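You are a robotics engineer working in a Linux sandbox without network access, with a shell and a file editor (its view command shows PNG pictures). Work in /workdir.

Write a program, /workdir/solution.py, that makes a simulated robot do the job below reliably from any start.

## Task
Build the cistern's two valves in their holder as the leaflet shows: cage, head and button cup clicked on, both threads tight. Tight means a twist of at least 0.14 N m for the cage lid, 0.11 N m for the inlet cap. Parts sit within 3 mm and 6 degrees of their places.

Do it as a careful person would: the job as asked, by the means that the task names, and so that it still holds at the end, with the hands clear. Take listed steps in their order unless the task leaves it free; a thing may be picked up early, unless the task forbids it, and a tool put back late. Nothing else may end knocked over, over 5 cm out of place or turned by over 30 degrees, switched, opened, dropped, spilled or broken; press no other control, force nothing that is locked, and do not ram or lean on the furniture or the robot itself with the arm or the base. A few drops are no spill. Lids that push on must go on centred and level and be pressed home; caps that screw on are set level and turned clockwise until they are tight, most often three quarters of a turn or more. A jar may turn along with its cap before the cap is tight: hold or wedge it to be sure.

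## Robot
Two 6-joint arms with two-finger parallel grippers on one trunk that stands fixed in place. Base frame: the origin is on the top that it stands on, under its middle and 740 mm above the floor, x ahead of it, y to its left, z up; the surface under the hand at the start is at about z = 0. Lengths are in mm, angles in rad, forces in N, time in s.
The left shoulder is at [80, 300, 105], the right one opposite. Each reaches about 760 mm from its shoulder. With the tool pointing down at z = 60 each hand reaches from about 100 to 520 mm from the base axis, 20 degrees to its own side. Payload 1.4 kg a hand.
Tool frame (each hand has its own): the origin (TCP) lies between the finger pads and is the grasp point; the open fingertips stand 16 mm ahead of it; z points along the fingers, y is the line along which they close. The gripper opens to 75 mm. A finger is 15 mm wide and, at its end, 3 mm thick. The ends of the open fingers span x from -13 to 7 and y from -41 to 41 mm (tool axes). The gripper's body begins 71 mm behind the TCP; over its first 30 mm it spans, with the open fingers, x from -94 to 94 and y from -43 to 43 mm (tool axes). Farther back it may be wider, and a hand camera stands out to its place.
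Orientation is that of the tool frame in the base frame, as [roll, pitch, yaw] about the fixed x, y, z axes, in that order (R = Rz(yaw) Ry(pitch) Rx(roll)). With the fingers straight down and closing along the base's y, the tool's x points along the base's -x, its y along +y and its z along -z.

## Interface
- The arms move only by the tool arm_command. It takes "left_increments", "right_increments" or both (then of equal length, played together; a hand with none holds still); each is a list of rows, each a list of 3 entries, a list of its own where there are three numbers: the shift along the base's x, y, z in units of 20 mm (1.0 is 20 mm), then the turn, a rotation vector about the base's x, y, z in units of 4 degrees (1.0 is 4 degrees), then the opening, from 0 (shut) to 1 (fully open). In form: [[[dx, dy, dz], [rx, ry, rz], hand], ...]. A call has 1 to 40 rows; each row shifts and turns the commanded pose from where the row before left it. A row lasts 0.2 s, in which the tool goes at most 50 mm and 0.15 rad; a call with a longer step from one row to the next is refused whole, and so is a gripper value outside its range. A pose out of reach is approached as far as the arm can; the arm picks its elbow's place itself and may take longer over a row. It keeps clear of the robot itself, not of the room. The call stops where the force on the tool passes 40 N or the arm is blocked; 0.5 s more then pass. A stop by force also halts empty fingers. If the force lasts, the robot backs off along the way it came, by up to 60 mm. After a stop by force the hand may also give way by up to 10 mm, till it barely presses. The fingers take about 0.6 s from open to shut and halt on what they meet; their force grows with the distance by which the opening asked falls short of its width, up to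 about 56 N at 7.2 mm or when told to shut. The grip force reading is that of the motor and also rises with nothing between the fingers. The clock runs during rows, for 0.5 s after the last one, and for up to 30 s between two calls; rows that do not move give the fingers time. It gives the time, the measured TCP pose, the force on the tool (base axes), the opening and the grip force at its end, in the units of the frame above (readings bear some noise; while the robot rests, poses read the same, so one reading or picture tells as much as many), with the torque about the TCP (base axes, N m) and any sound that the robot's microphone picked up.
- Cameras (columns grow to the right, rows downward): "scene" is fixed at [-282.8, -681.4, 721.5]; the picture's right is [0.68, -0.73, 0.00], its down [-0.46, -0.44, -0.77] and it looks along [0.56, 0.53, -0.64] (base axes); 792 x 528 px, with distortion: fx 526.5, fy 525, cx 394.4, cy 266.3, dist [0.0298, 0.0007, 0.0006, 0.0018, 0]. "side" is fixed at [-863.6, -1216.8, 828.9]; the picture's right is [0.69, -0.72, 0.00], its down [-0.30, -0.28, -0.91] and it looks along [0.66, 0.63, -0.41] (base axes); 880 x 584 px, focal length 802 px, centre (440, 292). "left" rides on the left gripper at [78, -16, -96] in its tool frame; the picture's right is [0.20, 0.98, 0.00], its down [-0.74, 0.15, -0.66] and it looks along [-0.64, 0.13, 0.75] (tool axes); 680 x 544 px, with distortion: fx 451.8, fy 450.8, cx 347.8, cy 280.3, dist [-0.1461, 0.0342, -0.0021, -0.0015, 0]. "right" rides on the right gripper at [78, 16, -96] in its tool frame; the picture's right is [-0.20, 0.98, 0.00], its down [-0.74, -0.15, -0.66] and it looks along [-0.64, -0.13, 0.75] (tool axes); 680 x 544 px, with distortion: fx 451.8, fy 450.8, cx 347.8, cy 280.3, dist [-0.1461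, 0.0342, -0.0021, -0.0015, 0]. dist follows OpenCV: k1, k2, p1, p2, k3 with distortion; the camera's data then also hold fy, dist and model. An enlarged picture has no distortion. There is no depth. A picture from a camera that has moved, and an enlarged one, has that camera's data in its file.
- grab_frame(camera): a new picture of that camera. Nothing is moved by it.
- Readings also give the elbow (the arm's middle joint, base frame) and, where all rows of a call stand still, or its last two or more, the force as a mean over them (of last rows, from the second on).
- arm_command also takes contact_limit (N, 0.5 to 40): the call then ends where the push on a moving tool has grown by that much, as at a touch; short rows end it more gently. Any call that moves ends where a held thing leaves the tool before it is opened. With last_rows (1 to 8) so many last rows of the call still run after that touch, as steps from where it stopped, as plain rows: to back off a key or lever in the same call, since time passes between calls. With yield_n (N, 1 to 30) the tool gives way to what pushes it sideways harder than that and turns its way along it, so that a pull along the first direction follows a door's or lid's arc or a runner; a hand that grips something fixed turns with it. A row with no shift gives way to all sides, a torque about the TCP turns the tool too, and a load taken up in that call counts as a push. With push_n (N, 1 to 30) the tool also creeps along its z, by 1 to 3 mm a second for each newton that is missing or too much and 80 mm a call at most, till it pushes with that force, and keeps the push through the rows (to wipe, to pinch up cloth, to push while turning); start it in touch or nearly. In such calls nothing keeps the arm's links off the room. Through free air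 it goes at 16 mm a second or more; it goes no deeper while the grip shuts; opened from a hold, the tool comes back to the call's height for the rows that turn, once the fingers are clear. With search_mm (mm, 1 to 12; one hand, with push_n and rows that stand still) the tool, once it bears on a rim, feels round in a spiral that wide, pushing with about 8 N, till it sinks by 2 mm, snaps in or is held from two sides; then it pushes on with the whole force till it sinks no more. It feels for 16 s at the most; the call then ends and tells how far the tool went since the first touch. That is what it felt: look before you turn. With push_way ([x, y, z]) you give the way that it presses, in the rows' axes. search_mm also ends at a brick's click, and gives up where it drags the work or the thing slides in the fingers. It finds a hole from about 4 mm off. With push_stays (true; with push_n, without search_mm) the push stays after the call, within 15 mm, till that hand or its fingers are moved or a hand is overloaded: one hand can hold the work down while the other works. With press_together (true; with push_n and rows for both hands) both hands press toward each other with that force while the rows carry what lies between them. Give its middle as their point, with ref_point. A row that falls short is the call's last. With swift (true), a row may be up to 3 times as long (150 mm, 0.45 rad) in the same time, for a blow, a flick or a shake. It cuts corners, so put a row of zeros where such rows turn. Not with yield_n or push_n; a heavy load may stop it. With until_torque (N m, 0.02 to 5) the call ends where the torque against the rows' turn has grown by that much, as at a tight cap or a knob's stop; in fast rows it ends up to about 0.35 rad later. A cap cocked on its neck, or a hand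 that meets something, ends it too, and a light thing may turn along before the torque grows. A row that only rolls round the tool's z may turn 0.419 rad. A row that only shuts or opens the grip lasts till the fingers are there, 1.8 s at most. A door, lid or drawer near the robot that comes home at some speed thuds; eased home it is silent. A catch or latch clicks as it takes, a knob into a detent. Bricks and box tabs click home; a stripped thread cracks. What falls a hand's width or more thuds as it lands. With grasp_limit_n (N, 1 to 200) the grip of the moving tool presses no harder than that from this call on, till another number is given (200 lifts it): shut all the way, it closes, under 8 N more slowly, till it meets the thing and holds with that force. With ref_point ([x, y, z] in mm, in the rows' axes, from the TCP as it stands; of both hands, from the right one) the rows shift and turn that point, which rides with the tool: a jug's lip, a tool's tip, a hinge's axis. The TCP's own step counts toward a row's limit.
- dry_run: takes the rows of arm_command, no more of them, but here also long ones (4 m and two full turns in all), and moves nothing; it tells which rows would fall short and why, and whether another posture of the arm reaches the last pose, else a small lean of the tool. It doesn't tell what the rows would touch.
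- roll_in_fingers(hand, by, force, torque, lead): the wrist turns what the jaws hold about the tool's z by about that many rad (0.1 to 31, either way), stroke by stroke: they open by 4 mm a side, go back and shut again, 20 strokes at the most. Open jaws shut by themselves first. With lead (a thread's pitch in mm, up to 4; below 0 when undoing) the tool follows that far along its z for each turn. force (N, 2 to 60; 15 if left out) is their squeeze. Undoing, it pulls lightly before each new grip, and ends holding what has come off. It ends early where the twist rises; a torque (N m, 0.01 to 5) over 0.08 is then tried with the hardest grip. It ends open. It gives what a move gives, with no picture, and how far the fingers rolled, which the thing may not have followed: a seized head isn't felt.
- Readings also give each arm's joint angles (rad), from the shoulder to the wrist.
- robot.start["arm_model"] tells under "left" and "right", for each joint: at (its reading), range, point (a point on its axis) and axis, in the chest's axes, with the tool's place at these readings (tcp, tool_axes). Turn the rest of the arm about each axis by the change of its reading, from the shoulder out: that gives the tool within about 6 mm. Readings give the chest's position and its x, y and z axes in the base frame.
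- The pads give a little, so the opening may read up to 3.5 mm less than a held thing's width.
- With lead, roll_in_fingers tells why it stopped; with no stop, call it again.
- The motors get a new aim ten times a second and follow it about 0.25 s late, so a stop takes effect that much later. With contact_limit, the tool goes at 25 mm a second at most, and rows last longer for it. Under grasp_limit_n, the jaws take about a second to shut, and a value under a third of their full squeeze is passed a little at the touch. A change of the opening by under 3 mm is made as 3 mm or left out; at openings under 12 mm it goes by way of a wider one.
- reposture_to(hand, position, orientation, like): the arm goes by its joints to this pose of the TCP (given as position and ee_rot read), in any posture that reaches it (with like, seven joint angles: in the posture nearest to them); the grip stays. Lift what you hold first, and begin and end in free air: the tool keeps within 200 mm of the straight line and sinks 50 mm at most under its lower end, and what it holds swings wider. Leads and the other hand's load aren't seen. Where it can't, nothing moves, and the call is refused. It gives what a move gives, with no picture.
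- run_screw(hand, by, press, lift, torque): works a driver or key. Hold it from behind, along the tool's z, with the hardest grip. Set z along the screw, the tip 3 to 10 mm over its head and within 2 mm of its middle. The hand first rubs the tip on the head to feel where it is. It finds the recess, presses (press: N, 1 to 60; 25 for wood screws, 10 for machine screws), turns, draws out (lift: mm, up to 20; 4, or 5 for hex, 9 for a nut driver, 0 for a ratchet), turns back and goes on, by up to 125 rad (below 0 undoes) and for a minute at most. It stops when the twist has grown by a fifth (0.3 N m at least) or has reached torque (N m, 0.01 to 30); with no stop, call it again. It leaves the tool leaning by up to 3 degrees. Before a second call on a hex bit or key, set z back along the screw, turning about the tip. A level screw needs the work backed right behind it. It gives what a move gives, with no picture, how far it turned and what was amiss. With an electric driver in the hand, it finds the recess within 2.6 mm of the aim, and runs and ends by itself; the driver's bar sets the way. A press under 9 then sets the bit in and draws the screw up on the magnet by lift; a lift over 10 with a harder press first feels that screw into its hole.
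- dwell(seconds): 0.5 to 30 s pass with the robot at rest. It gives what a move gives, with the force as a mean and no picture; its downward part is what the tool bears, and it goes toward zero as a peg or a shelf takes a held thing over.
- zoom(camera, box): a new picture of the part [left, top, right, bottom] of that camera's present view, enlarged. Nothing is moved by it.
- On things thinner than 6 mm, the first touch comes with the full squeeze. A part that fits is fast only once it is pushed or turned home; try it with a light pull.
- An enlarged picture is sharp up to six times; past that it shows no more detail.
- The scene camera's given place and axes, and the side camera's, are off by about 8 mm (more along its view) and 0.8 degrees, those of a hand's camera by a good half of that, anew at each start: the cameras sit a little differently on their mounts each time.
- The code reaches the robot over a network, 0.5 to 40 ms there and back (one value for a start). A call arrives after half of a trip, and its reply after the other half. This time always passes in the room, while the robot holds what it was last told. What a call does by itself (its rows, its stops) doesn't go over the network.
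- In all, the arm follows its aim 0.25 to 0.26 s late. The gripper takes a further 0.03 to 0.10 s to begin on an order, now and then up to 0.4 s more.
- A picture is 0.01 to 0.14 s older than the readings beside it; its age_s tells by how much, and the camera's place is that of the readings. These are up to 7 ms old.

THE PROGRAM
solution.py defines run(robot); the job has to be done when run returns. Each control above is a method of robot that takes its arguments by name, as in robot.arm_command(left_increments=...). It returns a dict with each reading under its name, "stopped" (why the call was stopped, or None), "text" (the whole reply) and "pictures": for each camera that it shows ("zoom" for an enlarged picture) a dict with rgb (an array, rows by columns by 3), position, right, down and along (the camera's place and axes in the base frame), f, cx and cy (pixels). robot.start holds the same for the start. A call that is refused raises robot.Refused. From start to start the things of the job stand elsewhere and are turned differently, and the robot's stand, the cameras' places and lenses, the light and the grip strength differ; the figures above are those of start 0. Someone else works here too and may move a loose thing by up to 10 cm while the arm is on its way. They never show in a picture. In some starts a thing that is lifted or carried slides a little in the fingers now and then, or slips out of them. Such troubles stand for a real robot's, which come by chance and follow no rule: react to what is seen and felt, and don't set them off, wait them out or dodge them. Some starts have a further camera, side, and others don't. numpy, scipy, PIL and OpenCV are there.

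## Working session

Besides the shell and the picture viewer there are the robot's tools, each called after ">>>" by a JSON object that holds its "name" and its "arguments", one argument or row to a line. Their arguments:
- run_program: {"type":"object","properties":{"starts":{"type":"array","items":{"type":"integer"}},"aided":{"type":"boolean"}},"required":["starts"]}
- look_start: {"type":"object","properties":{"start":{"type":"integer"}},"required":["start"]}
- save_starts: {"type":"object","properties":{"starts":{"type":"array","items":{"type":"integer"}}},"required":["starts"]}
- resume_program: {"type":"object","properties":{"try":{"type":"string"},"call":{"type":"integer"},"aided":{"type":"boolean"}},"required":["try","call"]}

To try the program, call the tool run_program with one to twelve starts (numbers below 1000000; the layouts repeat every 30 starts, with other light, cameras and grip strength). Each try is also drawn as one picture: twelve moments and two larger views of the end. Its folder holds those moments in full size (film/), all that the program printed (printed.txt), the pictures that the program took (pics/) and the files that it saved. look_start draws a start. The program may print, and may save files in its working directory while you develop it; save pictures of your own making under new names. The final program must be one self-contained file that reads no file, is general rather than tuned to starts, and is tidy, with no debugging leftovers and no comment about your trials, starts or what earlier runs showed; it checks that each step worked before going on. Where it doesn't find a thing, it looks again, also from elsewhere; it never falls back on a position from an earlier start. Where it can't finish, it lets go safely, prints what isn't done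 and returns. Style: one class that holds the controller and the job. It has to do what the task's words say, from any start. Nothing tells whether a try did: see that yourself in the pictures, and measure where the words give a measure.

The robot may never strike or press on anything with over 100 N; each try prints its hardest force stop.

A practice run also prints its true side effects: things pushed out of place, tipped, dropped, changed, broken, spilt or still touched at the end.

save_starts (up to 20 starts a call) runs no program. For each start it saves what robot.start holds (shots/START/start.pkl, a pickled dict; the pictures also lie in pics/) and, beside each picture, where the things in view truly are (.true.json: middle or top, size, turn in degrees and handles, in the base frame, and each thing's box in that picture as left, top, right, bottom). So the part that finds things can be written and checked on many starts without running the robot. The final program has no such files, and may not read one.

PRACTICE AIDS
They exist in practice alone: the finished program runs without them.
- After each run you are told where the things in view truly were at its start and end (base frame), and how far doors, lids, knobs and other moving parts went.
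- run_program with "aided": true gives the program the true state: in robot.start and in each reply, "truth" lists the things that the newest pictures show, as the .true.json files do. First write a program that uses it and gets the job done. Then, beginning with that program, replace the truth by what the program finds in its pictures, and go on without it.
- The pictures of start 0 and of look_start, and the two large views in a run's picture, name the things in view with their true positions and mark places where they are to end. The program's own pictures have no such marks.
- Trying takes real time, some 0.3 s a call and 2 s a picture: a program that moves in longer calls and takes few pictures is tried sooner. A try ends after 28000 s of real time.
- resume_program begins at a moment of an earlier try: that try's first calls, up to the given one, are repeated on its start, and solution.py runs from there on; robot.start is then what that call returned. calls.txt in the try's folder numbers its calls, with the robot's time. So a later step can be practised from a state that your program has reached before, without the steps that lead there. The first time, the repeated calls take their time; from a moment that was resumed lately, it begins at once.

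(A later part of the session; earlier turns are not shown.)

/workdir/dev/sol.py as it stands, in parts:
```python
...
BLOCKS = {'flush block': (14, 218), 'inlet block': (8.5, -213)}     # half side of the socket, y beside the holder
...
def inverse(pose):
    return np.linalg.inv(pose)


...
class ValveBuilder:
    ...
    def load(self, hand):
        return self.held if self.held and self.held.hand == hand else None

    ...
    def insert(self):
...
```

>>> {"name": "run_program", "arguments": {
  "starts": [61,62,63,64,65,66,67,68,12,13,16,20]
}}

```text
start 61: the program ran to its end; ended at 222 s after 183 calls; force stops 0; side effects: none; picture: runs/053_start61/film.png
truly, at the start (base frame, mm): large gasket middle [439.0, -8.0, 6.0], turned -25.0 degrees; valve seat middle [575.0, -87.0, 77.0], turned 14.0 degrees; flush seal middle [185.0, -280.0, 8.0], turned 12.0 degrees; lift tube middle [160.0, 65.0, 43.0], turned 37.0 degrees; flush float middle [233.0, -199.0, 18.0], turned 161.0 degrees; full flush ring middle [486.0, -188.0, 11.0], turned -62.0 degrees; half flush stud middle [74.0, -108.0, 16.0], turned 153.0 degrees; small gasket middle [216.0, -353.0, 5.0], turned 52.0 degrees; inlet riser middle [475.0, -504.0, 16.0], turned -174.0 degrees; height ring middle [242.0, -640.0, 7.0], turned -179.0 degrees; inlet float middle [286.0, -279.0, 24.0], turned 101.0 degrees; inlet diaphragm middle [467.0, -756.0, 14.0], turned 159.0 degrees; valve cage middle [204.0, -94.0, 28.0], turned 176.0 degrees; cage lid middle [431.0, 186.0, 14.0], turned 175.0 degrees; button cup middle [327.0, -44.0, 14.0], turned -118.0 degrees; inlet head middle [331.0, -564.0, 19.0], turned -142.0 degrees
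truly, at the end (base frame, mm): large gasket middle [390.0, -254.0, 46.0], turned -84.0 degrees; valve seat middle [390.0, -255.0, 95.0], turned 0.0 degrees; flush seal middle [389.0, -255.0, 77.0], turned -35.0 degrees; lift tube middle [160.0, 65.0, 43.0], turned 37.0 degrees; flush float middle [233.0, -199.0, 18.0], turned 161.0 degrees; full flush ring middle [486.0, -188.0, 11.0], turned -62.0 degrees; half flush stud middle [74.0, -108.0, 16.0], turned 153.0 degrees; small gasket middle [216.0, -353.0, 5.0], turned 52.0 degrees; inlet riser middle [475.0, -504.0, 16.0], turned -174.0 degrees; height ring middle [242.0, -640.0, 7.0], turned -179.0 degrees; inlet float middle [286.0, -279.0, 24.0], turned 101.0 degrees; inlet diaphragm middle [467.0, -756.0, 14.0], turned 159.0 degrees; valve cage middle [204.0, -94.0, 28.0], turned 176.0 degrees; cage lid middle [431.0, 186.0, 14.0], turned 175.0 degrees; button cup middle [327.0, -44.0, 14.0], turned -118.0 degrees; inlet head middle [331.0, -564.0, 19.0], turned -142.0 degrees

start 62: the program ran to its end; ended at 218 s after 160 calls; force stops 0; side effects: none; picture: runs/053_start62/film.png
truly, at the start (base frame, mm): large gasket middle [473.0, -204.0, 6.0], turned 21.0 degrees; valve seat middle [297.0, -98.0, 77.0], turned 107.0 degrees; flush seal middle [265.0, -181.0, 8.0], turned -28.0 degrees; lift tube middle [293.0, -250.0, 43.0], turned 54.0 degrees; flush float middle [224.0, 10.0, 18.0], turned 22.0 degrees; full flush ring middle [339.0, -20.0, 11.0], turned -91.0 degrees; half flush stud middle [455.0, 156.0, 16.0], turned 121.0 degrees; small gasket middle [95.0, -104.0, 5.0], turned 24.0 degrees; inlet riser middle [230.0, -478.0, 16.0], turned 55.0 degrees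; height ring middle [487.0, -284.0, 7.0], turned 32.0 degrees; inlet float middle [187.0, -298.0, 24.0], turned 152.0 degrees; inlet diaphragm middle [269.0, -586.0, 14.0], turned 3.0 degrees; valve cage middle [454.0, 17.0, 28.0], turned 173.0 degrees; cage lid middle [125.0, 57.0, 14.0], turned 142.0 degrees; button cup middle [143.0, -185.0, 14.0], turned 97.0 degrees; inlet head middle [70.0, -508.0, 19.0], turned 70.0 degrees
truly, at the end (base frame, mm): large gasket middle [390.0, -256.0, 46.0], turned 0.0 degrees; valve seat middle [390.0, -255.0, 95.0], turned 91.0 degrees; flush seal middle [390.0, -255.0, 77.0], turned -33.0 degrees; lift tube middle [293.0, -250.0, 43.0], turned 54.0 degrees; flush float middle [224.0, 10.0, 18.0], turned 22.0 degrees; full flush ring middle [339.0, -20.0, 11.0], turned -91.0 degrees; half flush stud middle [455.0, 156.0, 16.0], turned 121.0 degrees; small gasket middle [95.0, -104.0, 5.0], turned 24.0 degrees; inlet riser middle [230.0, -478.0, 16.0], turned 55.0 degrees; height ring middle [487.0, -284.0, 7.0], turned 32.0 degrees; inlet float middle [187.0, -298.0, 24.0], turned 152.0 degrees; inlet diaphragm middle [269.0, -586.0, 14.0], turned 3.0 degrees; valve cage middle [454.0, 17.0, 28.0], turned 173.0 degrees; cage lid middle [125.0, 57.0, 14.0], turned 142.0 degrees; button cup middle [143.0, -185.0, 14.0], turned 97.0 degrees; inlet head middle [70.0, -508.0, 19.0], turned 70.0 degrees

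start 63: the program ran to its end; ended at 265 s after 201 calls; force stops 0; side effects: none; picture: runs/053_start63/film.png
truly, at the start (base frame, mm): large gasket middle [295.0, -40.0, 6.0], turned 132.0 degrees; valve seat middle [543.0, 148.0, 77.0], turned 83.0 degrees; flush seal middle [168.0, -253.0, 8.0], turned -92.0 degrees; lift tube middle [239.0, -250.0, 43.0], turned -3.0 degrees; flush float middle [86.0, -6.0, 18.0], turned 170.0 degrees; full flush ring middle [105.0, -88.0, 11.0], turned 76.0 degrees; half flush stud middle [269.0, 259.0, 16.0], turned -83.0 degrees; small gasket middle [230.0, -184.0, 5.0], turned 126.0 degrees; inlet riser middle [268.0, -463.0, 16.0], turned 145.0 degrees; height ring middle [204.0, -25.0, 7.0], turned 171.0 degrees; inlet float middle [180.0, -566.0, 24.0], turned 122.0 degrees; inlet diaphragm middle [388.0, -539.0, 14.0], turned 10.0 degrees; valve cage middle [368.0, 229.0, 28.0], turned -173.0 degrees; cage lid middle [385.0, 121.0, 14.0], turned -143.0 degrees; button cup middle [285.0, 104.0, 14.0], turned -107.0 degrees; inlet head middle [150.0, -450.0, 19.0], turned -175.0 degrees
truly, at the end (base frame, mm): large gasket middle [391.0, -155.0, 46.0], turned 126.0 degrees; valve seat middle [390.0, -155.0, 95.0], turned 90.0 degrees; flush seal middle [391.0, -154.0, 77.0], turned -18.0 degrees; lift tube middle [239.0, -250.0, 43.0], turned -3.0 degrees; flush float middle [86.0, -6.0, 18.0], turned 170.0 degrees; full flush ring middle [105.0, -88.0, 11.0], turned 76.0 degrees; half flush stud middle [269.0, 259.0, 16.0], turned -83.0 degrees; small gasket middle [230.0, -184.0, 5.0], turned 126.0 degrees; inlet riser middle [268.0, -463.0, 16.0], turned 145.0 degrees; height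 ring middle [204.0, -25.0, 7.0], turned 171.0 degrees; inlet float middle [180.0, -566.0, 24.0], turned 122.0 degrees; inlet diaphragm middle [388.0, -539.0, 14.0], turned 10.0 degrees; valve cage middle [368.0, 229.0, 28.0], turned -173.0 degrees; cage lid middle [385.0, 121.0, 14.0], turned -143.0 degrees; button cup middle [285.0, 104.0, 14.0], turned -107.0 degrees; inlet head middle [150.0, -450.0, 19.0], turned -175.0 degrees

start 64: the program ran to its end; ended at 206 s after 162 calls; force stops 0; side effects: none; picture: runs/053_start64/film.png
truly, at the start (base frame, mm): large gasket middle [212.0, 576.0, 6.0], turned 11.0 degrees; valve seat middle [540.0, 519.0, 77.0], turned 18.0 degrees; flush seal middle [247.0, 148.0, 8.0], turned 154.0 degrees; lift tube middle [477.0, 267.0, 43.0], turned 103.0 degrees; flush float middle [103.0, 453.0, 18.0], turned -133.0 degrees; full flush ring middle [295.0, 689.0, 11.0], turned -129.0 degrees; half flush stud middle [58.0, 595.0, 16.0], turned 113.0 degrees; small gasket middle [200.0, 355.0, 5.0], turned -61.0 degrees; inlet riser middle [262.0, 289.0, 16.0], turned 27.0 degrees; height ring middle [168.0, 167.0, 7.0], turned 31.0 degrees; inlet float middle [386.0, -22.0, 24.0], turned 98.0 degrees; inlet diaphragm middle [178.0, 82.0, 14.0], turned -26.0 degrees; valve cage middle [355.0, 589.0, 28.0], turned 162.0 degrees; cage lid middle [577.0, 698.0, 14.0], turned -132.0 degrees; button cup middle [260.0, 441.0, 14.0], turned 35.0 degrees; inlet head middle [283.0, 50.0, 19.0], turned -54.0 degrees
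truly, at the end (base frame, mm): large gasket middle [391.0, 345.0, 46.0], turned -89.0 degrees; valve seat middle [390.0, 345.0, 95.0], turned 0.0 degrees; flush seal middle [391.0, 345.0, 77.0], turned 171.0 degrees; lift tube middle [477.0, 267.0, 43.0], turned 103.0 degrees; flush float middle [103.0, 453.0, 18.0], turned -133.0 degrees; full flush ring middle [295.0, 689.0, 11.0], turned -129.0 degrees; half flush stud middle [58.0, 595.0, 16.0], turned 113.0 degrees; small gasket middle [200.0, 355.0, 5.0], turned -61.0 degrees; inlet riser middle [262.0, 289.0, 16.0], turned 27.0 degrees; height ring middle [168.0, 167.0, 7.0], turned 31.0 degrees; inlet float middle [386.0, -22.0, 24.0], turned 98.0 degrees; inlet diaphragm middle [178.0, 82.0, 14.0], turned -26.0 degrees; valve cage middle [355.0, 589.0, 28.0], turned 162.0 degrees; cage lid middle [577.0, 698.0, 14.0], turned -132.0 degrees; button cup middle [260.0, 441.0, 14.0], turned 35.0 degrees; inlet head middle [283.0, 50.0, 19.0], turned -54.0 degrees

start 65: the program ran to its end; ended at 190 s after 175 calls; force stops 0; side effects: none; picture: runs/053_start65/film.png
truly, at the start (base frame, mm): large gasket middle [127.0, 203.0, 6.0], turned 131.0 degrees; valve seat middle [458.0, 235.0, 77.0], turned 177.0 degrees; flush seal middle [246.0, 305.0, 8.0], turned -21.0 degrees; lift tube middle [420.0, 408.0, 43.0], turned 17.0 degrees; flush float middle [156.0, 390.0, 18.0], turned 114.0 degrees; full flush ring middle [331.0, 406.0, 11.0], turned 125.0 degrees; half flush stud middle [198.0, 130.0, 16.0], turned -129.0 degrees; small gasket middle [163.0, 58.0, 5.0], turned -1.0 degrees; inlet riser middle [416.0, -321.0, 16.0], turned 84.0 degrees; height ring middle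 [197.0, -249.0, 7.0], turned 97.0 degrees; inlet float middle [113.0, -115.0, 24.0], turned -32.0 degrees; inlet diaphragm middle [250.0, -45.0, 14.0], turned 94.0 degrees; valve cage middle [335.0, 541.0, 28.0], turned 0.0 degrees; cage lid middle [558.0, 491.0, 14.0], turned 162.0 degrees; button cup middle [590.0, 360.0, 14.0], turned 75.0 degrees; inlet head middle [326.0, -171.0, 19.0], turned -167.0 degrees
truly, at the end (base frame, mm): large gasket middle [390.0, 146.0, 46.0], turned 85.0 degrees; valve seat middle [390.0, 145.0, 95.0], turned -180.0 degrees; flush seal middle [390.0, 146.0, 77.0], turned -154.0 degrees; lift tube middle [420.0, 408.0, 43.0], turned 17.0 degrees; flush float middle [156.0, 390.0, 18.0], turned 114.0 degrees; full flush ring middle [331.0, 406.0, 11.0], turned 125.0 degrees; half flush stud middle [198.0, 130.0, 16.0], turned -129.0 degrees; small gasket middle [163.0, 58.0, 5.0], turned -1.0 degrees; inlet riser middle [416.0, -321.0, 16.0], turned 84.0 degrees; height ring middle [197.0, -249.0, 7.0], turned 97.0 degrees; inlet float middle [113.0, -115.0, 24.0], turned -32.0 degrees; inlet diaphragm middle [250.0, -45.0, 14.0], turned 94.0 degrees; valve cage middle [335.0, 541.0, 28.0], turned 0.0 degrees; cage lid middle [558.0, 491.0, 14.0], turned 162.0 degrees; button cup middle [590.0, 360.0, 14.0], turned 75.0 degrees; inlet head middle [326.0, -171.0, 19.0], turned -167.0 degrees

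start 66: the program ran to its end; ended at 487 s after 289 calls; force stops 0; side effects: none; picture: runs/053_start66/film.png
truly, at the start (base frame, mm): large gasket middle [330.0, 480.0, 6.0], turned 112.0 degrees; valve seat middle [534.0, 245.0, 77.0], turned 81.0 degrees; flush seal middle [130.0, 218.0, 8.0], turned -158.0 degrees; lift tube middle [671.0, 151.0, 43.0], turned 159.0 degrees; flush float middle [410.0, 228.0, 18.0], turned 144.0 degrees; full flush ring middle [362.0, 301.0, 11.0], turned -142.0 degrees; half flush stud middle [241.0, 379.0, 16.0], turned 28.0 degrees; small gasket middle [311.0, 245.0, 5.0], turned 3.0 degrees; inlet riser middle [131.0, 1.0, 16.0], turned -130.0 degrees; height ring middle [292.0, 114.0, 7.0], turned 110.0 degrees; inlet float middle [469.0, -13.0, 24.0], turned 138.0 degrees; inlet diaphragm middle [396.0, -129.0, 14.0], turned -73.0 degrees; valve cage middle [825.0, 255.0, 28.0], turned -28.0 degrees; cage lid middle [631.0, 353.0, 14.0], turned -67.0 degrees; button cup middle [710.0, 421.0, 14.0], turned 80.0 degrees; inlet head middle [245.0, -254.0, 19.0], turned 57.0 degrees
truly, at the end (base frame, mm): large gasket middle [449.0, 111.0, 46.0], turned 1.0 degrees; valve seat middle [448.0, 110.0, 95.0], turned 47.0 degrees; flush seal middle [286.0, -133.0, 34.0], turned 60.0 degrees; lift tube middle [671.0, 151.0, 43.0], turned 159.0 degrees; flush float middle [410.0, 228.0, 18.0], turned 144.0 degrees; full flush ring middle [362.0, 301.0, 11.0], turned -142.0 degrees; half flush stud middle [241.0, 379.0, 16.0], turned 28.0 degrees; small gasket middle [311.0, 245.0, 5.0], turned 3.0 degrees; inlet riser middle [131.0, 1.0, 16.0], turned -130.0 degrees; height ring middle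 [292.0, 114.0, 7.0], turned 110.0 degrees; inlet float middle [469.0, -13.0, 24.0], turned 138.0 degrees; inlet diaphragm middle [396.0, -129.0, 14.0], turned -73.0 degrees; valve cage middle [825.0, 255.0, 28.0], turned -28.0 degrees; cage lid middle [631.0, 353.0, 14.0], turned -67.0 degrees; button cup middle [710.0, 421.0, 14.0], turned 80.0 degrees; inlet head middle [245.0, -254.0, 19.0], turned 57.0 degrees
Setback('the flush seal could not be built in')

start 67: the program ran to its end; ended at 206 s after 166 calls; force stops 0; side effects: none; picture: runs/053_start67/film.png
truly, at the start (base frame, mm): large gasket middle [226.0, -100.0, 6.0], turned 43.0 degrees; valve seat middle [61.0, -86.0, 77.0], turned -2.0 degrees; flush seal middle [178.0, -276.0, 8.0], turned -164.0 degrees; lift tube middle [276.0, 52.0, 43.0], turned -175.0 degrees; flush float middle [170.0, -372.0, 18.0], turned 111.0 degrees; full flush ring middle [263.0, -302.0, 11.0], turned -80.0 degrees; half flush stud middle [158.0, -23.0, 16.0], turned 6.0 degrees; small gasket middle [257.0, -420.0, 5.0], turned 167.0 degrees; inlet riser middle [401.0, -594.0, 16.0], turned -112.0 degrees; height ring middle [515.0, -284.0, 7.0], turned -99.0 degrees; inlet float middle [155.0, -664.0, 24.0], turned 45.0 degrees; inlet diaphragm middle [340.0, -497.0, 14.0], turned -129.0 degrees; valve cage middle [380.0, 15.0, 28.0], turned 107.0 degrees; cage lid middle [551.0, -4.0, 14.0], turned -113.0 degrees; button cup middle [144.0, -191.0, 14.0], turned 143.0 degrees; inlet head middle [92.0, -482.0, 19.0], turned 96.0 degrees
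truly, at the end (base frame, mm): large gasket middle [391.0, -255.0, 46.0], turned 49.0 degrees; valve seat middle [390.0, -255.0, 95.0], turned -88.0 degrees; flush seal middle [390.0, -255.0, 77.0], turned 19.0 degrees; lift tube middle [276.0, 52.0, 43.0], turned -175.0 degrees; flush float middle [170.0, -372.0, 18.0], turned 111.0 degrees; full flush ring middle [263.0, -302.0, 11.0], turned -80.0 degrees; half flush stud middle [158.0, -23.0, 16.0], turned 6.0 degrees; small gasket middle [257.0, -420.0, 5.0], turned 167.0 degrees; inlet riser middle [401.0, -594.0, 16.0], turned -112.0 degrees; height ring middle [515.0, -284.0, 7.0], turned -99.0 degrees; inlet float middle [155.0, -664.0, 24.0], turned 45.0 degrees; inlet diaphragm middle [340.0, -497.0, 14.0], turned -129.0 degrees; valve cage middle [380.0, 15.0, 28.0], turned 107.0 degrees; cage lid middle [551.0, -4.0, 14.0], turned -113.0 degrees; button cup middle [144.0, -191.0, 14.0], turned 143.0 degrees; inlet head middle [92.0, -482.0, 19.0], turned 96.0 degrees

start 68: the program ran to its end; ended at 219 s after 171 calls; force stops 0; side effects: none; picture: runs/053_start68/film.png
truly, at the start (base frame, mm): large gasket middle [72.0, 116.0, 6.0], turned 91.0 degrees; valve seat middle [380.0, 146.0, 77.0], turned -8.0 degrees; flush seal middle [276.0, -197.0, 8.0], turned -103.0 degrees; lift tube middle [266.0, -90.0, 43.0], turned 165.0 degrees; flush float middle [136.0, -87.0, 18.0], turned 169.0 degrees; full flush ring middle [230.0, 97.0, 11.0], turned -141.0 degrees; half flush stud middle [296.0, 145.0, 16.0], turned 152.0 degrees; small gasket middle [257.0, -340.0, 5.0], turned 24.0 degrees; inlet riser middle [424.0, -533.0, 16.0], turned 88.0 degrees; height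 ring middle [495.0, -255.0, 7.0], turned -133.0 degrees; inlet float middle [173.0, -293.0, 24.0], turned -136.0 degrees; inlet diaphragm middle [256.0, -446.0, 14.0], turned 83.0 degrees; valve cage middle [557.0, 86.0, 28.0], turned 111.0 degrees; cage lid middle [323.0, 51.0, 14.0], turned -116.0 degrees; button cup middle [204.0, -175.0, 14.0], turned 102.0 degrees; inlet head middle [221.0, -504.0, 19.0], turned -167.0 degrees
truly, at the end (base frame, mm): large gasket middle [389.0, -155.0, 46.0], turned -4.0 degrees; valve seat middle [390.0, -155.0, 95.0], turned 0.0 degrees; flush seal middle [389.0, -155.0, 77.0], turned -121.0 degrees; lift tube middle [266.0, -90.0, 43.0], turned 165.0 degrees; flush float middle [136.0, -87.0, 18.0], turned 169.0 degrees; full flush ring middle [230.0, 97.0, 11.0], turned -141.0 degrees; half flush stud middle [296.0, 145.0, 16.0], turned 152.0 degrees; small gasket middle [257.0, -340.0, 5.0], turned 24.0 degrees; inlet riser middle [424.0, -533.0, 16.0], turned 88.0 degrees; height ring middle [495.0, -255.0, 7.0], turned -133.0 degrees; inlet float middle [173.0, -293.0, 24.0], turned -136.0 degrees; inlet diaphragm middle [256.0, -446.0, 14.0], turned 83.0 degrees; valve cage middle [557.0, 86.0, 28.0], turned 111.0 degrees; cage lid middle [323.0, 51.0, 14.0], turned -116.0 degrees; button cup middle [204.0, -175.0, 14.0], turned 102.0 degrees; inlet head middle [221.0, -504.0, 19.0], turned -167.0 degrees

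start 12: the program ran to its end; ended at 255 s after 208 calls; force stops 0; side effects: none; picture: runs/053_start12/film.png
truly, at the start (base frame, mm): large gasket middle [265.0, -97.0, 6.0], turned 161.0 degrees; valve seat middle [491.0, 40.0, 77.0], turned 14.0 degrees; flush seal middle [254.0, -9.0, 8.0], turned -26.0 degrees; lift tube middle [473.0, -87.0, 43.0], turned 17.0 degrees; flush float middle [159.0, -137.0, 18.0], turned -95.0 degrees; full flush ring middle [250.0, 69.0, 11.0], turned -163.0 degrees; half flush stud middle [119.0, 158.0, 16.0], turned 35.0 degrees; small gasket middle [177.0, 10.0, 5.0], turned -21.0 degrees; inlet riser middle [319.0, -483.0, 16.0], turned -10.0 degrees; height ring middle [137.0, -521.0, 7.0], turned 61.0 degrees; inlet float middle [173.0, -431.0, 24.0], turned -62.0 degrees; inlet diaphragm middle [412.0, -556.0, 14.0], turned 57.0 degrees; valve cage middle [336.0, 195.0, 28.0], turned -78.0 degrees; cage lid middle [525.0, 139.0, 14.0], turned 79.0 degrees; button cup middle [328.0, 32.0, 14.0], turned 76.0 degrees; inlet head middle [241.0, -243.0, 19.0], turned -111.0 degrees
truly, at the end (base frame, mm): large gasket middle [390.0, -155.0, 46.0], turned 84.0 degrees; valve seat middle [390.0, -155.0, 95.0], turned 1.0 degrees; flush seal middle [389.0, -155.0, 77.0], turned -40.0 degrees; lift tube middle [473.0, -87.0, 43.0], turned 17.0 degrees; flush float middle [159.0, -137.0, 18.0], turned -95.0 degrees; full flush ring middle [250.0, 69.0, 11.0], turned -163.0 degrees; half flush stud middle [119.0, 158.0, 16.0], turned 35.0 degrees; small gasket middle [177.0, 10.0, 5.0], turned -21.0 degrees; inlet riser middle [319.0, -483.0, 16.0], turned -10.0 degrees; height ring middle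 [137.0, -521.0, 7.0], turned 61.0 degrees; inlet float middle [173.0, -431.0, 24.0], turned -62.0 degrees; inlet diaphragm middle [412.0, -556.0, 14.0], turned 57.0 degrees; valve cage middle [336.0, 195.0, 28.0], turned -78.0 degrees; cage lid middle [525.0, 139.0, 14.0], turned 79.0 degrees; button cup middle [328.0, 32.0, 14.0], turned 76.0 degrees; inlet head middle [241.0, -243.0, 19.0], turned -111.0 degrees

start 13: the program ran to its end; ended at 225 s after 174 calls; force stops 0; side effects: none; picture: runs/053_start13/film.png
truly, at the start (base frame, mm): large gasket middle [236.0, -257.0, 6.0], turned 22.0 degrees; valve seat middle [104.0, 53.0, 77.0], turned -75.0 degrees; flush seal middle [221.0, -139.0, 8.0], turned -19.0 degrees; lift tube middle [235.0, -4.0, 43.0], turned -112.0 degrees; flush float middle [171.0, 232.0, 18.0], turned -178.0 degrees; full flush ring middle [388.0, 352.0, 11.0], turned -171.0 degrees; half flush stud middle [250.0, 231.0, 16.0], turned 35.0 degrees; small gasket middle [101.0, -85.0, 5.0], turned -120.0 degrees; inlet riser middle [423.0, -161.0, 16.0], turned 174.0 degrees; height ring middle [170.0, -56.0, 7.0], turned -167.0 degrees; inlet float middle [380.0, -493.0, 24.0], turned -129.0 degrees; inlet diaphragm middle [203.0, -348.0, 14.0], turned 107.0 degrees; valve cage middle [458.0, 182.0, 60.0], turned -68.0 degrees; cage lid middle [437.0, 8.0, 14.0], turned -91.0 degrees; button cup middle [86.0, 140.0, 14.0], turned -10.0 degrees; inlet head middle [263.0, -554.0, 19.0], turned -81.0 degrees
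truly, at the end (base frame, mm): large gasket middle [341.0, -54.0, 46.0], turned 91.0 degrees; valve seat middle [340.0, -55.0, 95.0], turned -179.0 degrees; flush seal middle [339.0, -55.0, 77.0], turned -34.0 degrees; lift tube middle [235.0, -4.0, 43.0], turned -112.0 degrees; flush float middle [171.0, 232.0, 18.0], turned -178.0 degrees; full flush ring middle [388.0, 352.0, 11.0], turned -171.0 degrees; half flush stud middle [250.0, 231.0, 16.0], turned 35.0 degrees; small gasket middle [101.0, -85.0, 5.0], turned -120.0 degrees; inlet riser middle [423.0, -161.0, 16.0], turned 174.0 degrees; height ring middle [170.0, -56.0, 7.0], turned -167.0 degrees; inlet float middle [380.0, -493.0, 24.0], turned -129.0 degrees; inlet diaphragm middle [203.0, -348.0, 14.0], turned 107.0 degrees; valve cage middle [458.0, 182.0, 60.0], turned -68.0 degrees; cage lid middle [437.0, 8.0, 14.0], turned -91.0 degrees; button cup middle [86.0, 140.0, 14.0], turned -10.0 degrees; inlet head middle [263.0, -554.0, 19.0], turned -81.0 degrees

start 16: the program ran to its end; ended at 185 s after 151 calls; force stops 0; side effects: none; picture: runs/053_start16/film.png
truly, at the start (base frame, mm): large gasket middle [207.0, 215.0, 6.0], turned -117.0 degrees; valve seat middle [501.0, 463.0, 77.0], turned -102.0 degrees; flush seal middle [299.0, -99.0, 8.0], turned 42.0 degrees; lift tube middle [498.0, 128.0, 43.0], turned 44.0 degrees; flush float middle [182.0, 331.0, 18.0], turned -87.0 degrees; full flush ring middle [407.0, 670.0, 11.0], turned 46.0 degrees; half flush stud middle [530.0, 595.0, 16.0], turned -69.0 degrees; small gasket middle [286.0, 136.0, 5.0], turned -153.0 degrees; inlet riser middle [150.0, -106.0, 16.0], turned -100.0 degrees;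 height ring middle [373.0, -231.0, 7.0], turned 82.0 degrees; inlet float middle [137.0, 124.0, 24.0], turned -89.0 degrees; inlet diaphragm middle [487.0, -44.0, 14.0], turned 176.0 degrees; valve cage middle [352.0, 510.0, 28.0], turned -149.0 degrees; cage lid middle [120.0, 479.0, 14.0], turned 58.0 degrees; button cup middle [338.0, 388.0, 14.0], turned -15.0 degrees; inlet head middle [502.0, 56.0, 19.0], turned 2.0 degrees
truly, at the end (base frame, mm): large gasket middle [390.0, 245.0, 46.0], turned -35.0 degrees; valve seat middle [390.0, 245.0, 95.0], turned -90.0 degrees; flush seal middle [390.0, 245.0, 77.0], turned 136.0 degrees; lift tube middle [498.0, 128.0, 43.0], turned 44.0 degrees; flush float middle [182.0, 331.0, 18.0], turned -87.0 degrees; full flush ring middle [407.0, 670.0, 11.0], turned 46.0 degrees; half flush stud middle [530.0, 595.0, 16.0], turned -69.0 degrees; small gasket middle [286.0, 136.0, 5.0], turned -153.0 degrees; inlet riser middle [150.0, -106.0, 16.0], turned -100.0 degrees; height ring middle [373.0, -231.0, 7.0], turned 82.0 degrees; inlet float middle [137.0, 124.0, 24.0], turned -89.0 degrees; inlet diaphragm middle [487.0, -44.0, 14.0], turned 176.0 degrees; valve cage middle [352.0, 510.0, 28.0], turned -149.0 degrees; cage lid middle [120.0, 479.0, 14.0], turned 58.0 degrees; button cup middle [338.0, 388.0, 14.0], turned -15.0 degrees; inlet head middle [502.0, 56.0, 19.0], turned 2.0 degrees

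start 20: the program ran to its end; ended at 273 s after 211 calls; force stops 0; side effects: none; picture: runs/053_start20/film.png
truly, at the start (base frame, mm): large gasket middle [262.0, 344.0, 6.0], turned -26.0 degrees; valve seat middle [370.0, 532.0, 28.0], turned -17.0 degrees; flush seal middle [288.0, 136.0, 8.0], turned -48.0 degrees; lift tube middle [436.0, 733.0, 43.0], turned 121.0 degrees; flush float middle [446.0, 627.0, 18.0], turned 106.0 degrees; full flush ring middle [232.0, 748.0, 11.0], turned -149.0 degrees; half flush stud middle [242.0, 561.0, 16.0], turned -26.0 degrees; small gasket middle [499.0, 331.0, 5.0], turned 25.0 degrees; inlet riser middle [130.0, -25.0, 16.0], turned 170.0 degrees; height ring middle [142.0, 240.0, 7.0], turned 65.0 degrees; inlet float middle [243.0, 15.0, 24.0], turned 125.0 degrees; inlet diaphragm middle [281.0, 210.0, 14.0], turned -109.0 degrees; valve cage middle [331.0, 693.0, 28.0], turned 142.0 degrees; cage lid middle [309.0, 562.0, 14.0], turned -71.0 degrees; button cup middle [199.0, 481.0, 14.0], turned 138.0 degrees; inlet head middle [463.0, -55.0, 19.0], turned 124.0 degrees
truly, at the end (base frame, mm): large gasket middle [390.0, 346.0, 46.0], turned -96.0 degrees; valve seat middle [390.0, 345.0, 95.0], turned -91.0 degrees; flush seal middle [389.0, 345.0, 77.0], turned 6.0 degrees; lift tube middle [436.0, 733.0, 43.0], turned 121.0 degrees; flush float middle [446.0, 627.0, 18.0], turned 106.0 degrees; full flush ring middle [232.0, 748.0, 11.0], turned -149.0 degrees; half flush stud middle [242.0, 561.0, 16.0], turned -26.0 degrees; small gasket middle [499.0, 331.0, 5.0], turned 25.0 degrees; inlet riser middle [130.0, -25.0, 16.0], turned 170.0 degrees; height ring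 middle [142.0, 240.0, 7.0], turned 65.0 degrees; inlet float middle [243.0, 15.0, 24.0], turned 125.0 degrees; inlet diaphragm middle [281.0, 210.0, 14.0], turned -109.0 degrees; valve cage middle [331.0, 693.0, 28.0], turned 142.0 degrees; cage lid middle [309.0, 562.0, 14.0], turned -71.0 degrees; button cup middle [199.0, 481.0, 14.0], turned 138.0 degrees; inlet head middle [463.0, -55.0, 19.0], turned 124.0 degrees
```

```bash
cd /workdir/dev; for d in ../runs/053*; do echo "== $(basename $d)"; sed -n '/plan flush seal/,$p' $d/out.txt | grep -vE "held|check|askew" | sed -E 's/^[0-9]+ +lower ([0-9]+)[.0-9]* \[ *([-0-9.]+) +([-0-9.]+) +([-0-9]+)\.[0-9]* *\].*/l\1:\4/; s/^[0-9]+ +press ([0-9]+)[.0-9]* ([-0-9.]+).*/p\1:\2/; s/^[0-9]+ plan flush seal cost//; s/^[0-9]+ //' | tr '\n' ' ' | tr -s ' ' | cut -c1-900; echo; done
```

```text
== 053_start12
 2.9 right h12 t44 open 43 rest None gripped 16.20 18.60 5.50 SETBACK flush seal it cannot be set down with this hold SETBACK flush seal it cannot be set down with this hold 3.1 right h12 t44 open 43 rest None gripped 16.20 18.60 5.40 off deg[ 0.9 -1.1 0. ] mm[ 0.7 -0.1 98.8] start seal right 0.63 [[-0. -0. 1. ] [ 0.7 -0.1 98.8]] l4:96 l1:95 l5:93 l4:92 l8:85 l5:85 l9:76 off deg[-0.3 0. 0. ] mm[ 0.1 -0.7 77. ] 1.7 right h12 t50 open 43 rest None gripped 17.70 18.60 33.00 l4:76 l8:73 l6:67 l6:57 l7:41 l6:28 l7:12 l7:-2 p11:-3.21 p15:-4.68 down 0.37 0.00 off deg[ 0.5 -0.3 -0. ] mm[-0.7 0.1 -0.4] CHECKPOINT flush seal t255 c34 

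== 053_start13
 3.1 right h12 t44 open 43 rest None gripped 16.80 18.60 9.30 off deg[-0. 0.6 0. ] mm[ 0.6 -0.4 99. ] start seal left 0.40 [[ 0. 0. 1. ] [ 0.6 -0.4 99. ]] l4:98 l2:97 l6:95 l5:95 l9:92 l8:92 l12:88 l9:85 l12:75 off deg[-0.4 -0.6 0. ] mm[-0.3 -0.5 77.4] 1.2 right h12 t56 open 43 rest None gripped 17.90 18.60 37.20 l4:76 l8:75 l12:71 l9:66 l11:54 l10:41 l11:25 l11:11 l11:-2 p15:-4.15 p19:-6.44 down -0.08 0.00 off deg[ 0.4 1.5 -0. ] mm[-1.7 -0.5 -0.4] CHECKPOINT flush seal t225 c34 

== 053_start16
 2.7 left h12 t44 open 43 rest None gripped 14.80 18.60 7.50 off deg[ 0. -0.4 0. ] mm[-0.4 0.4 98.9] start seal left 0.56 [[-0. -0. 1. ] [-0.4 0.4 98.9]] l4:98 l2:96 l6:96 l10:94 l9:92 l11:91 l15:88 l13:83 l15:78 off deg[-1.6 -0.8 0. ] mm[-0. 0.2 81. ] 1.0 left h12 t56 open 43 rest None gripped 17.40 18.60 35.20 l4:80 l8:79 l12:78 l16:75 l14:69 l14:59 l15:43 l15:29 l15:15 l16:-2 p19:-6.22 p23:-8.60 down -0.07 0.00 off deg[-0.3 -0.5 -0. ] mm[ 0.6 -0. -0.1] CHECKPOINT flush seal t185 c30 

== 053_start20
 2.9 left h12 t44 open 43 rest None gripped 17.00 18.60 5.70 off deg[-0.4 0.1 -0. ] mm[-0.4 0.3 98.4] start seal left 0.79 [[ 0. 0. 1. ] [-0.4 0.3 98.4]] l4:96 l2:96 l6:93 l5:93 l9:91 l8:90 l12:84 l8:81 off deg[-0.5 -1. -0. ] mm[ 0.3 1.5 83.1] 1.1 left h12 t56 open 43 rest None gripped 18.10 18.60 36.60 l4:83 l8:82 l12:78 l10:69 l9:56 l10:41 l10:26 l10:12 l10:-2 p14:-3.46 p18:-5.08 down 0.34 0.00 off deg[ 0.6 -0.8 0. ] mm[-0.2 0.7 -0.1] CHECKPOINT flush seal t273 c38 

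== 053_start61
 5.3 right h12 t-30 open 43 rest None gripped 12.90 18.60 6.00 off deg[ 0.5 -3.8 -0. ] mm[-0.5 -0.3 99. ] start seal right 1.14 [[-0.1 -0. 1. ] [-0.5 -0.3 99. ]] l4:98 l1:98 l5:96 l4:95 l8:93 l12:87 l9:85 l12:75 off deg[-0.6 0.2 -0. ] mm[-0.3 -0. 77.3] 1.3 right h12 t56 open 43 rest None gripped 17.90 18.60 40.00 l4:75 l8:74 l12:73 l11:68 l11:60 l11:47 l12:30 l11:16 l11:1 l12:-2 p16:-3.82 p20:-7.39 down -0.47 0.00 off deg[ 0.2 0.3 -0. ] mm[ 0.9 -2.8 -1.8] SETBACK flush seal it is not right down 1.4 right h12 t56 open 43 rest None gripped 17.90 18.60 40.30 p4:-1.57 p8:-2.66 down -0.79 0.00 off deg[-0.4 -1. 0. ] mm[ 0.9 -1.8 -0.5] CHECKPOINT flush seal t222 c32 

== 053_start62
 3.1 right h12 t44 open 43 rest None gripped 12.00 18.60 5.80 off deg[ 1.5 -1.6 0. ] mm[-0.6 -0.6 99.6] start seal right 0.74 [[-0. -0. 1. ] [-0.6 -0.6 99.6]] l4:99 l2:98 l6:97 l10:95 l9:93 l13:91 l11:89 l15:83 l12:82 off deg[-0.7 -0.9 0. ] mm[-0.8 0. 84.9] 1.3 right h12 t56 open 43 rest None gripped 18.20 18.60 36.20 l4:84 l8:82 l12:81 l16:78 l14:71 l14:59 l14:45 l15:30 l14:15 l15:-0 p19:-4.96 p23:-10.09 down 0.68 0.00 off deg[-0.2 -0.2 -0. ] mm[ 0. -0.4 -0.3] CHECKPOINT flush seal t218 c27 

== 053_start63
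 6.5 left h12 t35 open 43 rest (array([290., 0.]), array([0., 0., 1.])) SETBACK flush seal there is no free place to look from 6.3 left h12 t44 open 43 rest (array([510., 80.]), array([0., 0., 1.])) gripped 12.10 18.60 6.80 3.1 right h12 t44 open 43 rest None gripped 12.80 18.60 4.30 off deg[-2.2 1.2 0. ] mm[-0. 0.9 99.5] start seal right 0.71 [[ 0. 0. 1. ] [-0. 0.9 99.5]] l4:98 l2:97 l6:96 l5:96 l9:93 l8:93 l12:89 l10:89 l14:86 l12:83 l14:76 off deg[ 1.1 -0.5 0. ] mm[-0.2 1.3 80.6] 1.5 right h12 t56 open 43 rest None gripped 18.00 18.60 35.90 l4:78 l8:77 l12:76 l16:67 l11:59 l15:41 l12:28 l13:13 l13:-1 p18:-5.48 p22:-10.77 down -0.50 0.00 off deg[ 0.2 0. -0. ] mm[ 0.4 0.3 -0.5] CHECKPOINT flush seal t265 c35 

== 053_start64
 3.0 left h12 t44 open 43 rest None gripped 16.80 18.60 9.00 off deg[0.9 0.6 0. ] mm[ 1. -0. 98.8] start seal left 0.70 [[ 0. -0. 1. ] [ 1. -0. 98.8]] l4:98 l8:98 l12:91 l8:90 l12:90 l16:83 l12:82 off deg[ 1.3 -1.8 0. ] mm[ 1. 1.8 85.6] 0.9 left h12 t56 open 43 rest None gripped 18.20 18.60 36.80 l4:85 l8:84 l12:83 l16:81 l14:78 l16:72 l16:63 l17:46 l16:32 l17:16 l16:1 l16:-2 p20:-6.51 p24:-9.17 down 0.02 0.00 off deg[ 0.6 -0.1 0. ] mm[ 0.7 0.2 -0.2] CHECKPOINT flush seal t205 c32 

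== 053_start65
 3.5 left h12 t44 open 43 rest None gripped 14.60 18.60 7.20 off deg[-0.3 -1. 0. ] mm[ 0. -0.3 98.6] start seal left 0.52 [[-0. 0. 1. ] [ 0. -0.3 98.6]] l4:95 l1:93 l5:91 l4:90 l8:88 l6:82 off deg[-0.4 -1.8 0. ] mm[-0. -0.3 84.9] 1.2 left h12 t56 open 43 rest None gripped 17.40 18.60 37.50 l4:83 l8:80 l6:74 l6:63 l7:48 l6:33 l7:18 l7:4 l7:-2 p12:-4.06 p16:-5.29 down -0.25 0.00 off deg[-0. -0.4 -0. ] mm[ 0.2 1.7 -0.8] CHECKPOINT flush seal t190 c25 

== 053_start66
 6.8 right h12 t25 open 43 rest (array([ 290., -140.]), array([0., 0., 1.])) TEXT right hand out of reach, approached as far as the arm can: row 4 (row 4: the arm would meet the robot's body; short by 6.0 mm and 0.0 rad) SETBACK flush seal the arm cannot get there 6.6 right h12 t35 open 43 rest (array([ 270., -140.]), array([0., 0., 1.])) gripped 14.30 18.60 7.80 3.2 left h12 t44 open 43 rest None forget inlet diaphragm False forget flush seal False SETBACK flush seal it is no longer where it was SETBACK flush seal it is nowhere to be seen 41.7 right h12 t135 open 43 rest (array([ 266., -124.]), array([ 0.5, 0.5, -0.7])) SETBACK flush seal it is no longer where it was forget flush seal True SETBACK flush seal no hand can take it SETBACK flush seal it is nowhere to be seen forget flush seal True SETBACK flush seal no hand can take it SETBACK flush seal it is nowhere to be seen 39.0 right 

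== 053_start67
 6.2 right h12 t-30 open 43 rest None gripped 17.10 18.60 6.90 off deg[1.4 1.1 0. ] mm[ 0.2 0.1 98.8] start seal right 0.47 [[ 0. -0. 1. ] [ 0.2 0.1 98.8]] l4:98 l2:97 l6:95 l5:94 l9:92 l8:92 l12:86 l9:84 l11:78 off deg[-0.7 -0.4 -0. ] mm[ 0.6 0.4 79. ] 1.2 right h12 t56 open 43 rest None gripped 18.00 18.60 36.90 l4:78 l8:77 l12:74 l10:70 l11:59 l10:47 l12:31 l11:17 l12:-0 p15:-3.06 p19:-6.62 down -0.35 0.00 off deg[ 0.3 -0.2 -0. ] mm[ 0.1 0.4 -0.3] CHECKPOINT flush seal t206 c32 

== 053_start68
 3.3 right h12 t44 open 43 rest None gripped 11.80 18.60 9.00 off deg[ 1. -1. 0.] mm[-0.1 -0.1 98.9] start seal right 0.63 [[-0. -0. 1. ] [-0.1 -0.1 98.9]] l4:97 l2:96 l6:94 l5:94 l9:92 l7:91 l11:85 l9:82 off deg[ 0.6 -1.2 0. ] mm[ 0.4 -0.4 83.5] 1.4 right h12 t56 open 43 rest None gripped 18.10 18.60 37.00 l4:82 l8:81 l12:76 l9:67 l9:56 l11:40 l11:24 l10:9 l10:-1 p15:-3.60 p19:-4.51 down -0.14 0.00 off deg[0.3 0. 0. ] mm[-0.2 0.8 -0.4] CHECKPOINT flush seal t219 c31 
```

```bash
cd /workdir/dev; head -12 ../runs/053_start66/out.txt | cut -c1-900; python - <<'EOF'
import pickle,glob,numpy as np,sys
sys.path.insert(0,'.')
from sol import *
for d in sorted(glob.glob('/workdir/runs/05[123]*/ck_survey.pkl')):
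    s=pickle.load(open(d,'rb')); k=s['known']; H=inverse(k['holder'].pose)
    o=[]
    for n in BLOCKS:
        o.append((H@k[n].pose)[:3,3].round().astype(int).tolist()+[round(k[n].quality,2),k[n].hits] if n in k else None)
    if any(x is None or abs(x[0]-30)>3 or abs(x[1]-y)>3 for x,y in zip(o,(218,-213))): print(d.split('/')[-2],o)
EOF
```

```text
34 CHECKPOINT survey t71 c15
34 plan large gasket cost 0.3 left h11 t25 open 31 rest None
43 gripped 7.10 7.00 20.20
45  held l 0.93 dg 1.9d 4.3 
48  held l 0.89 rz 0.65 dg 0.2d 0.1 off 0.5d -3.5 -0.8 30.1
52  held l 0.86 rz 0.69 dg 0.1d 0.2 off 0.3d -0.3 -0.5 7.5
53   lower 0 [-0.1  1.2  4.6] 7.10
54   lower 0 [0.3 0.6 1.2] 7.10
55   lower 0 [-0.2  0.9  1.1] 7.10
56   lower 4 [-0.4  0.3  0.7] 7.10
57 down 1.08 0.00
61 check 0.80 0.72
051_start15 [[30, -213, 0, np.float64(1.0), 9], [30, 218, 0, np.float64(0.94), 7]]
051_start17 [[30, 218, 0, np.float64(0.94), 2], [17, -222, 0, np.float64(0.79), 1]]
051_start18 [[-53, 261, 1, np.float64(0.97), 4], [9, -223, 0, np.float64(0.92), 2]]
051_start24 [[31, 205, -1, np.float64(0.92), 5], [30, -213, 0, np.float64(0.99), 9]]
051_start27 [[30, 218, 0, np.float64(0.94), 3], [30, -217, 0, np.float64(0.95), 1]]
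051_start29 [[30, -213, 0, np.float64(1.0), 9], [29, 218, 0, np.float64(0.89), 3]]
052_start66 [[30, 218, 0, np.float64(0.99), 5], [-20, 104, 0, np.float64(0.79), 3]]
052_start68 [[30, 219, 0, np.float64(0.96), 2], [31, -224, -1, np.float64(1.0), 7]]
052_start78 [[-53, 263, -1, np.float64(0.73), 3], [29, -215, 2, np.float64(0.9), 3]]
053_start66 [[30, 218, 0, np.float64(0.99), 6], [-20, 107, 0, np.float64(0.63), 1]]
```

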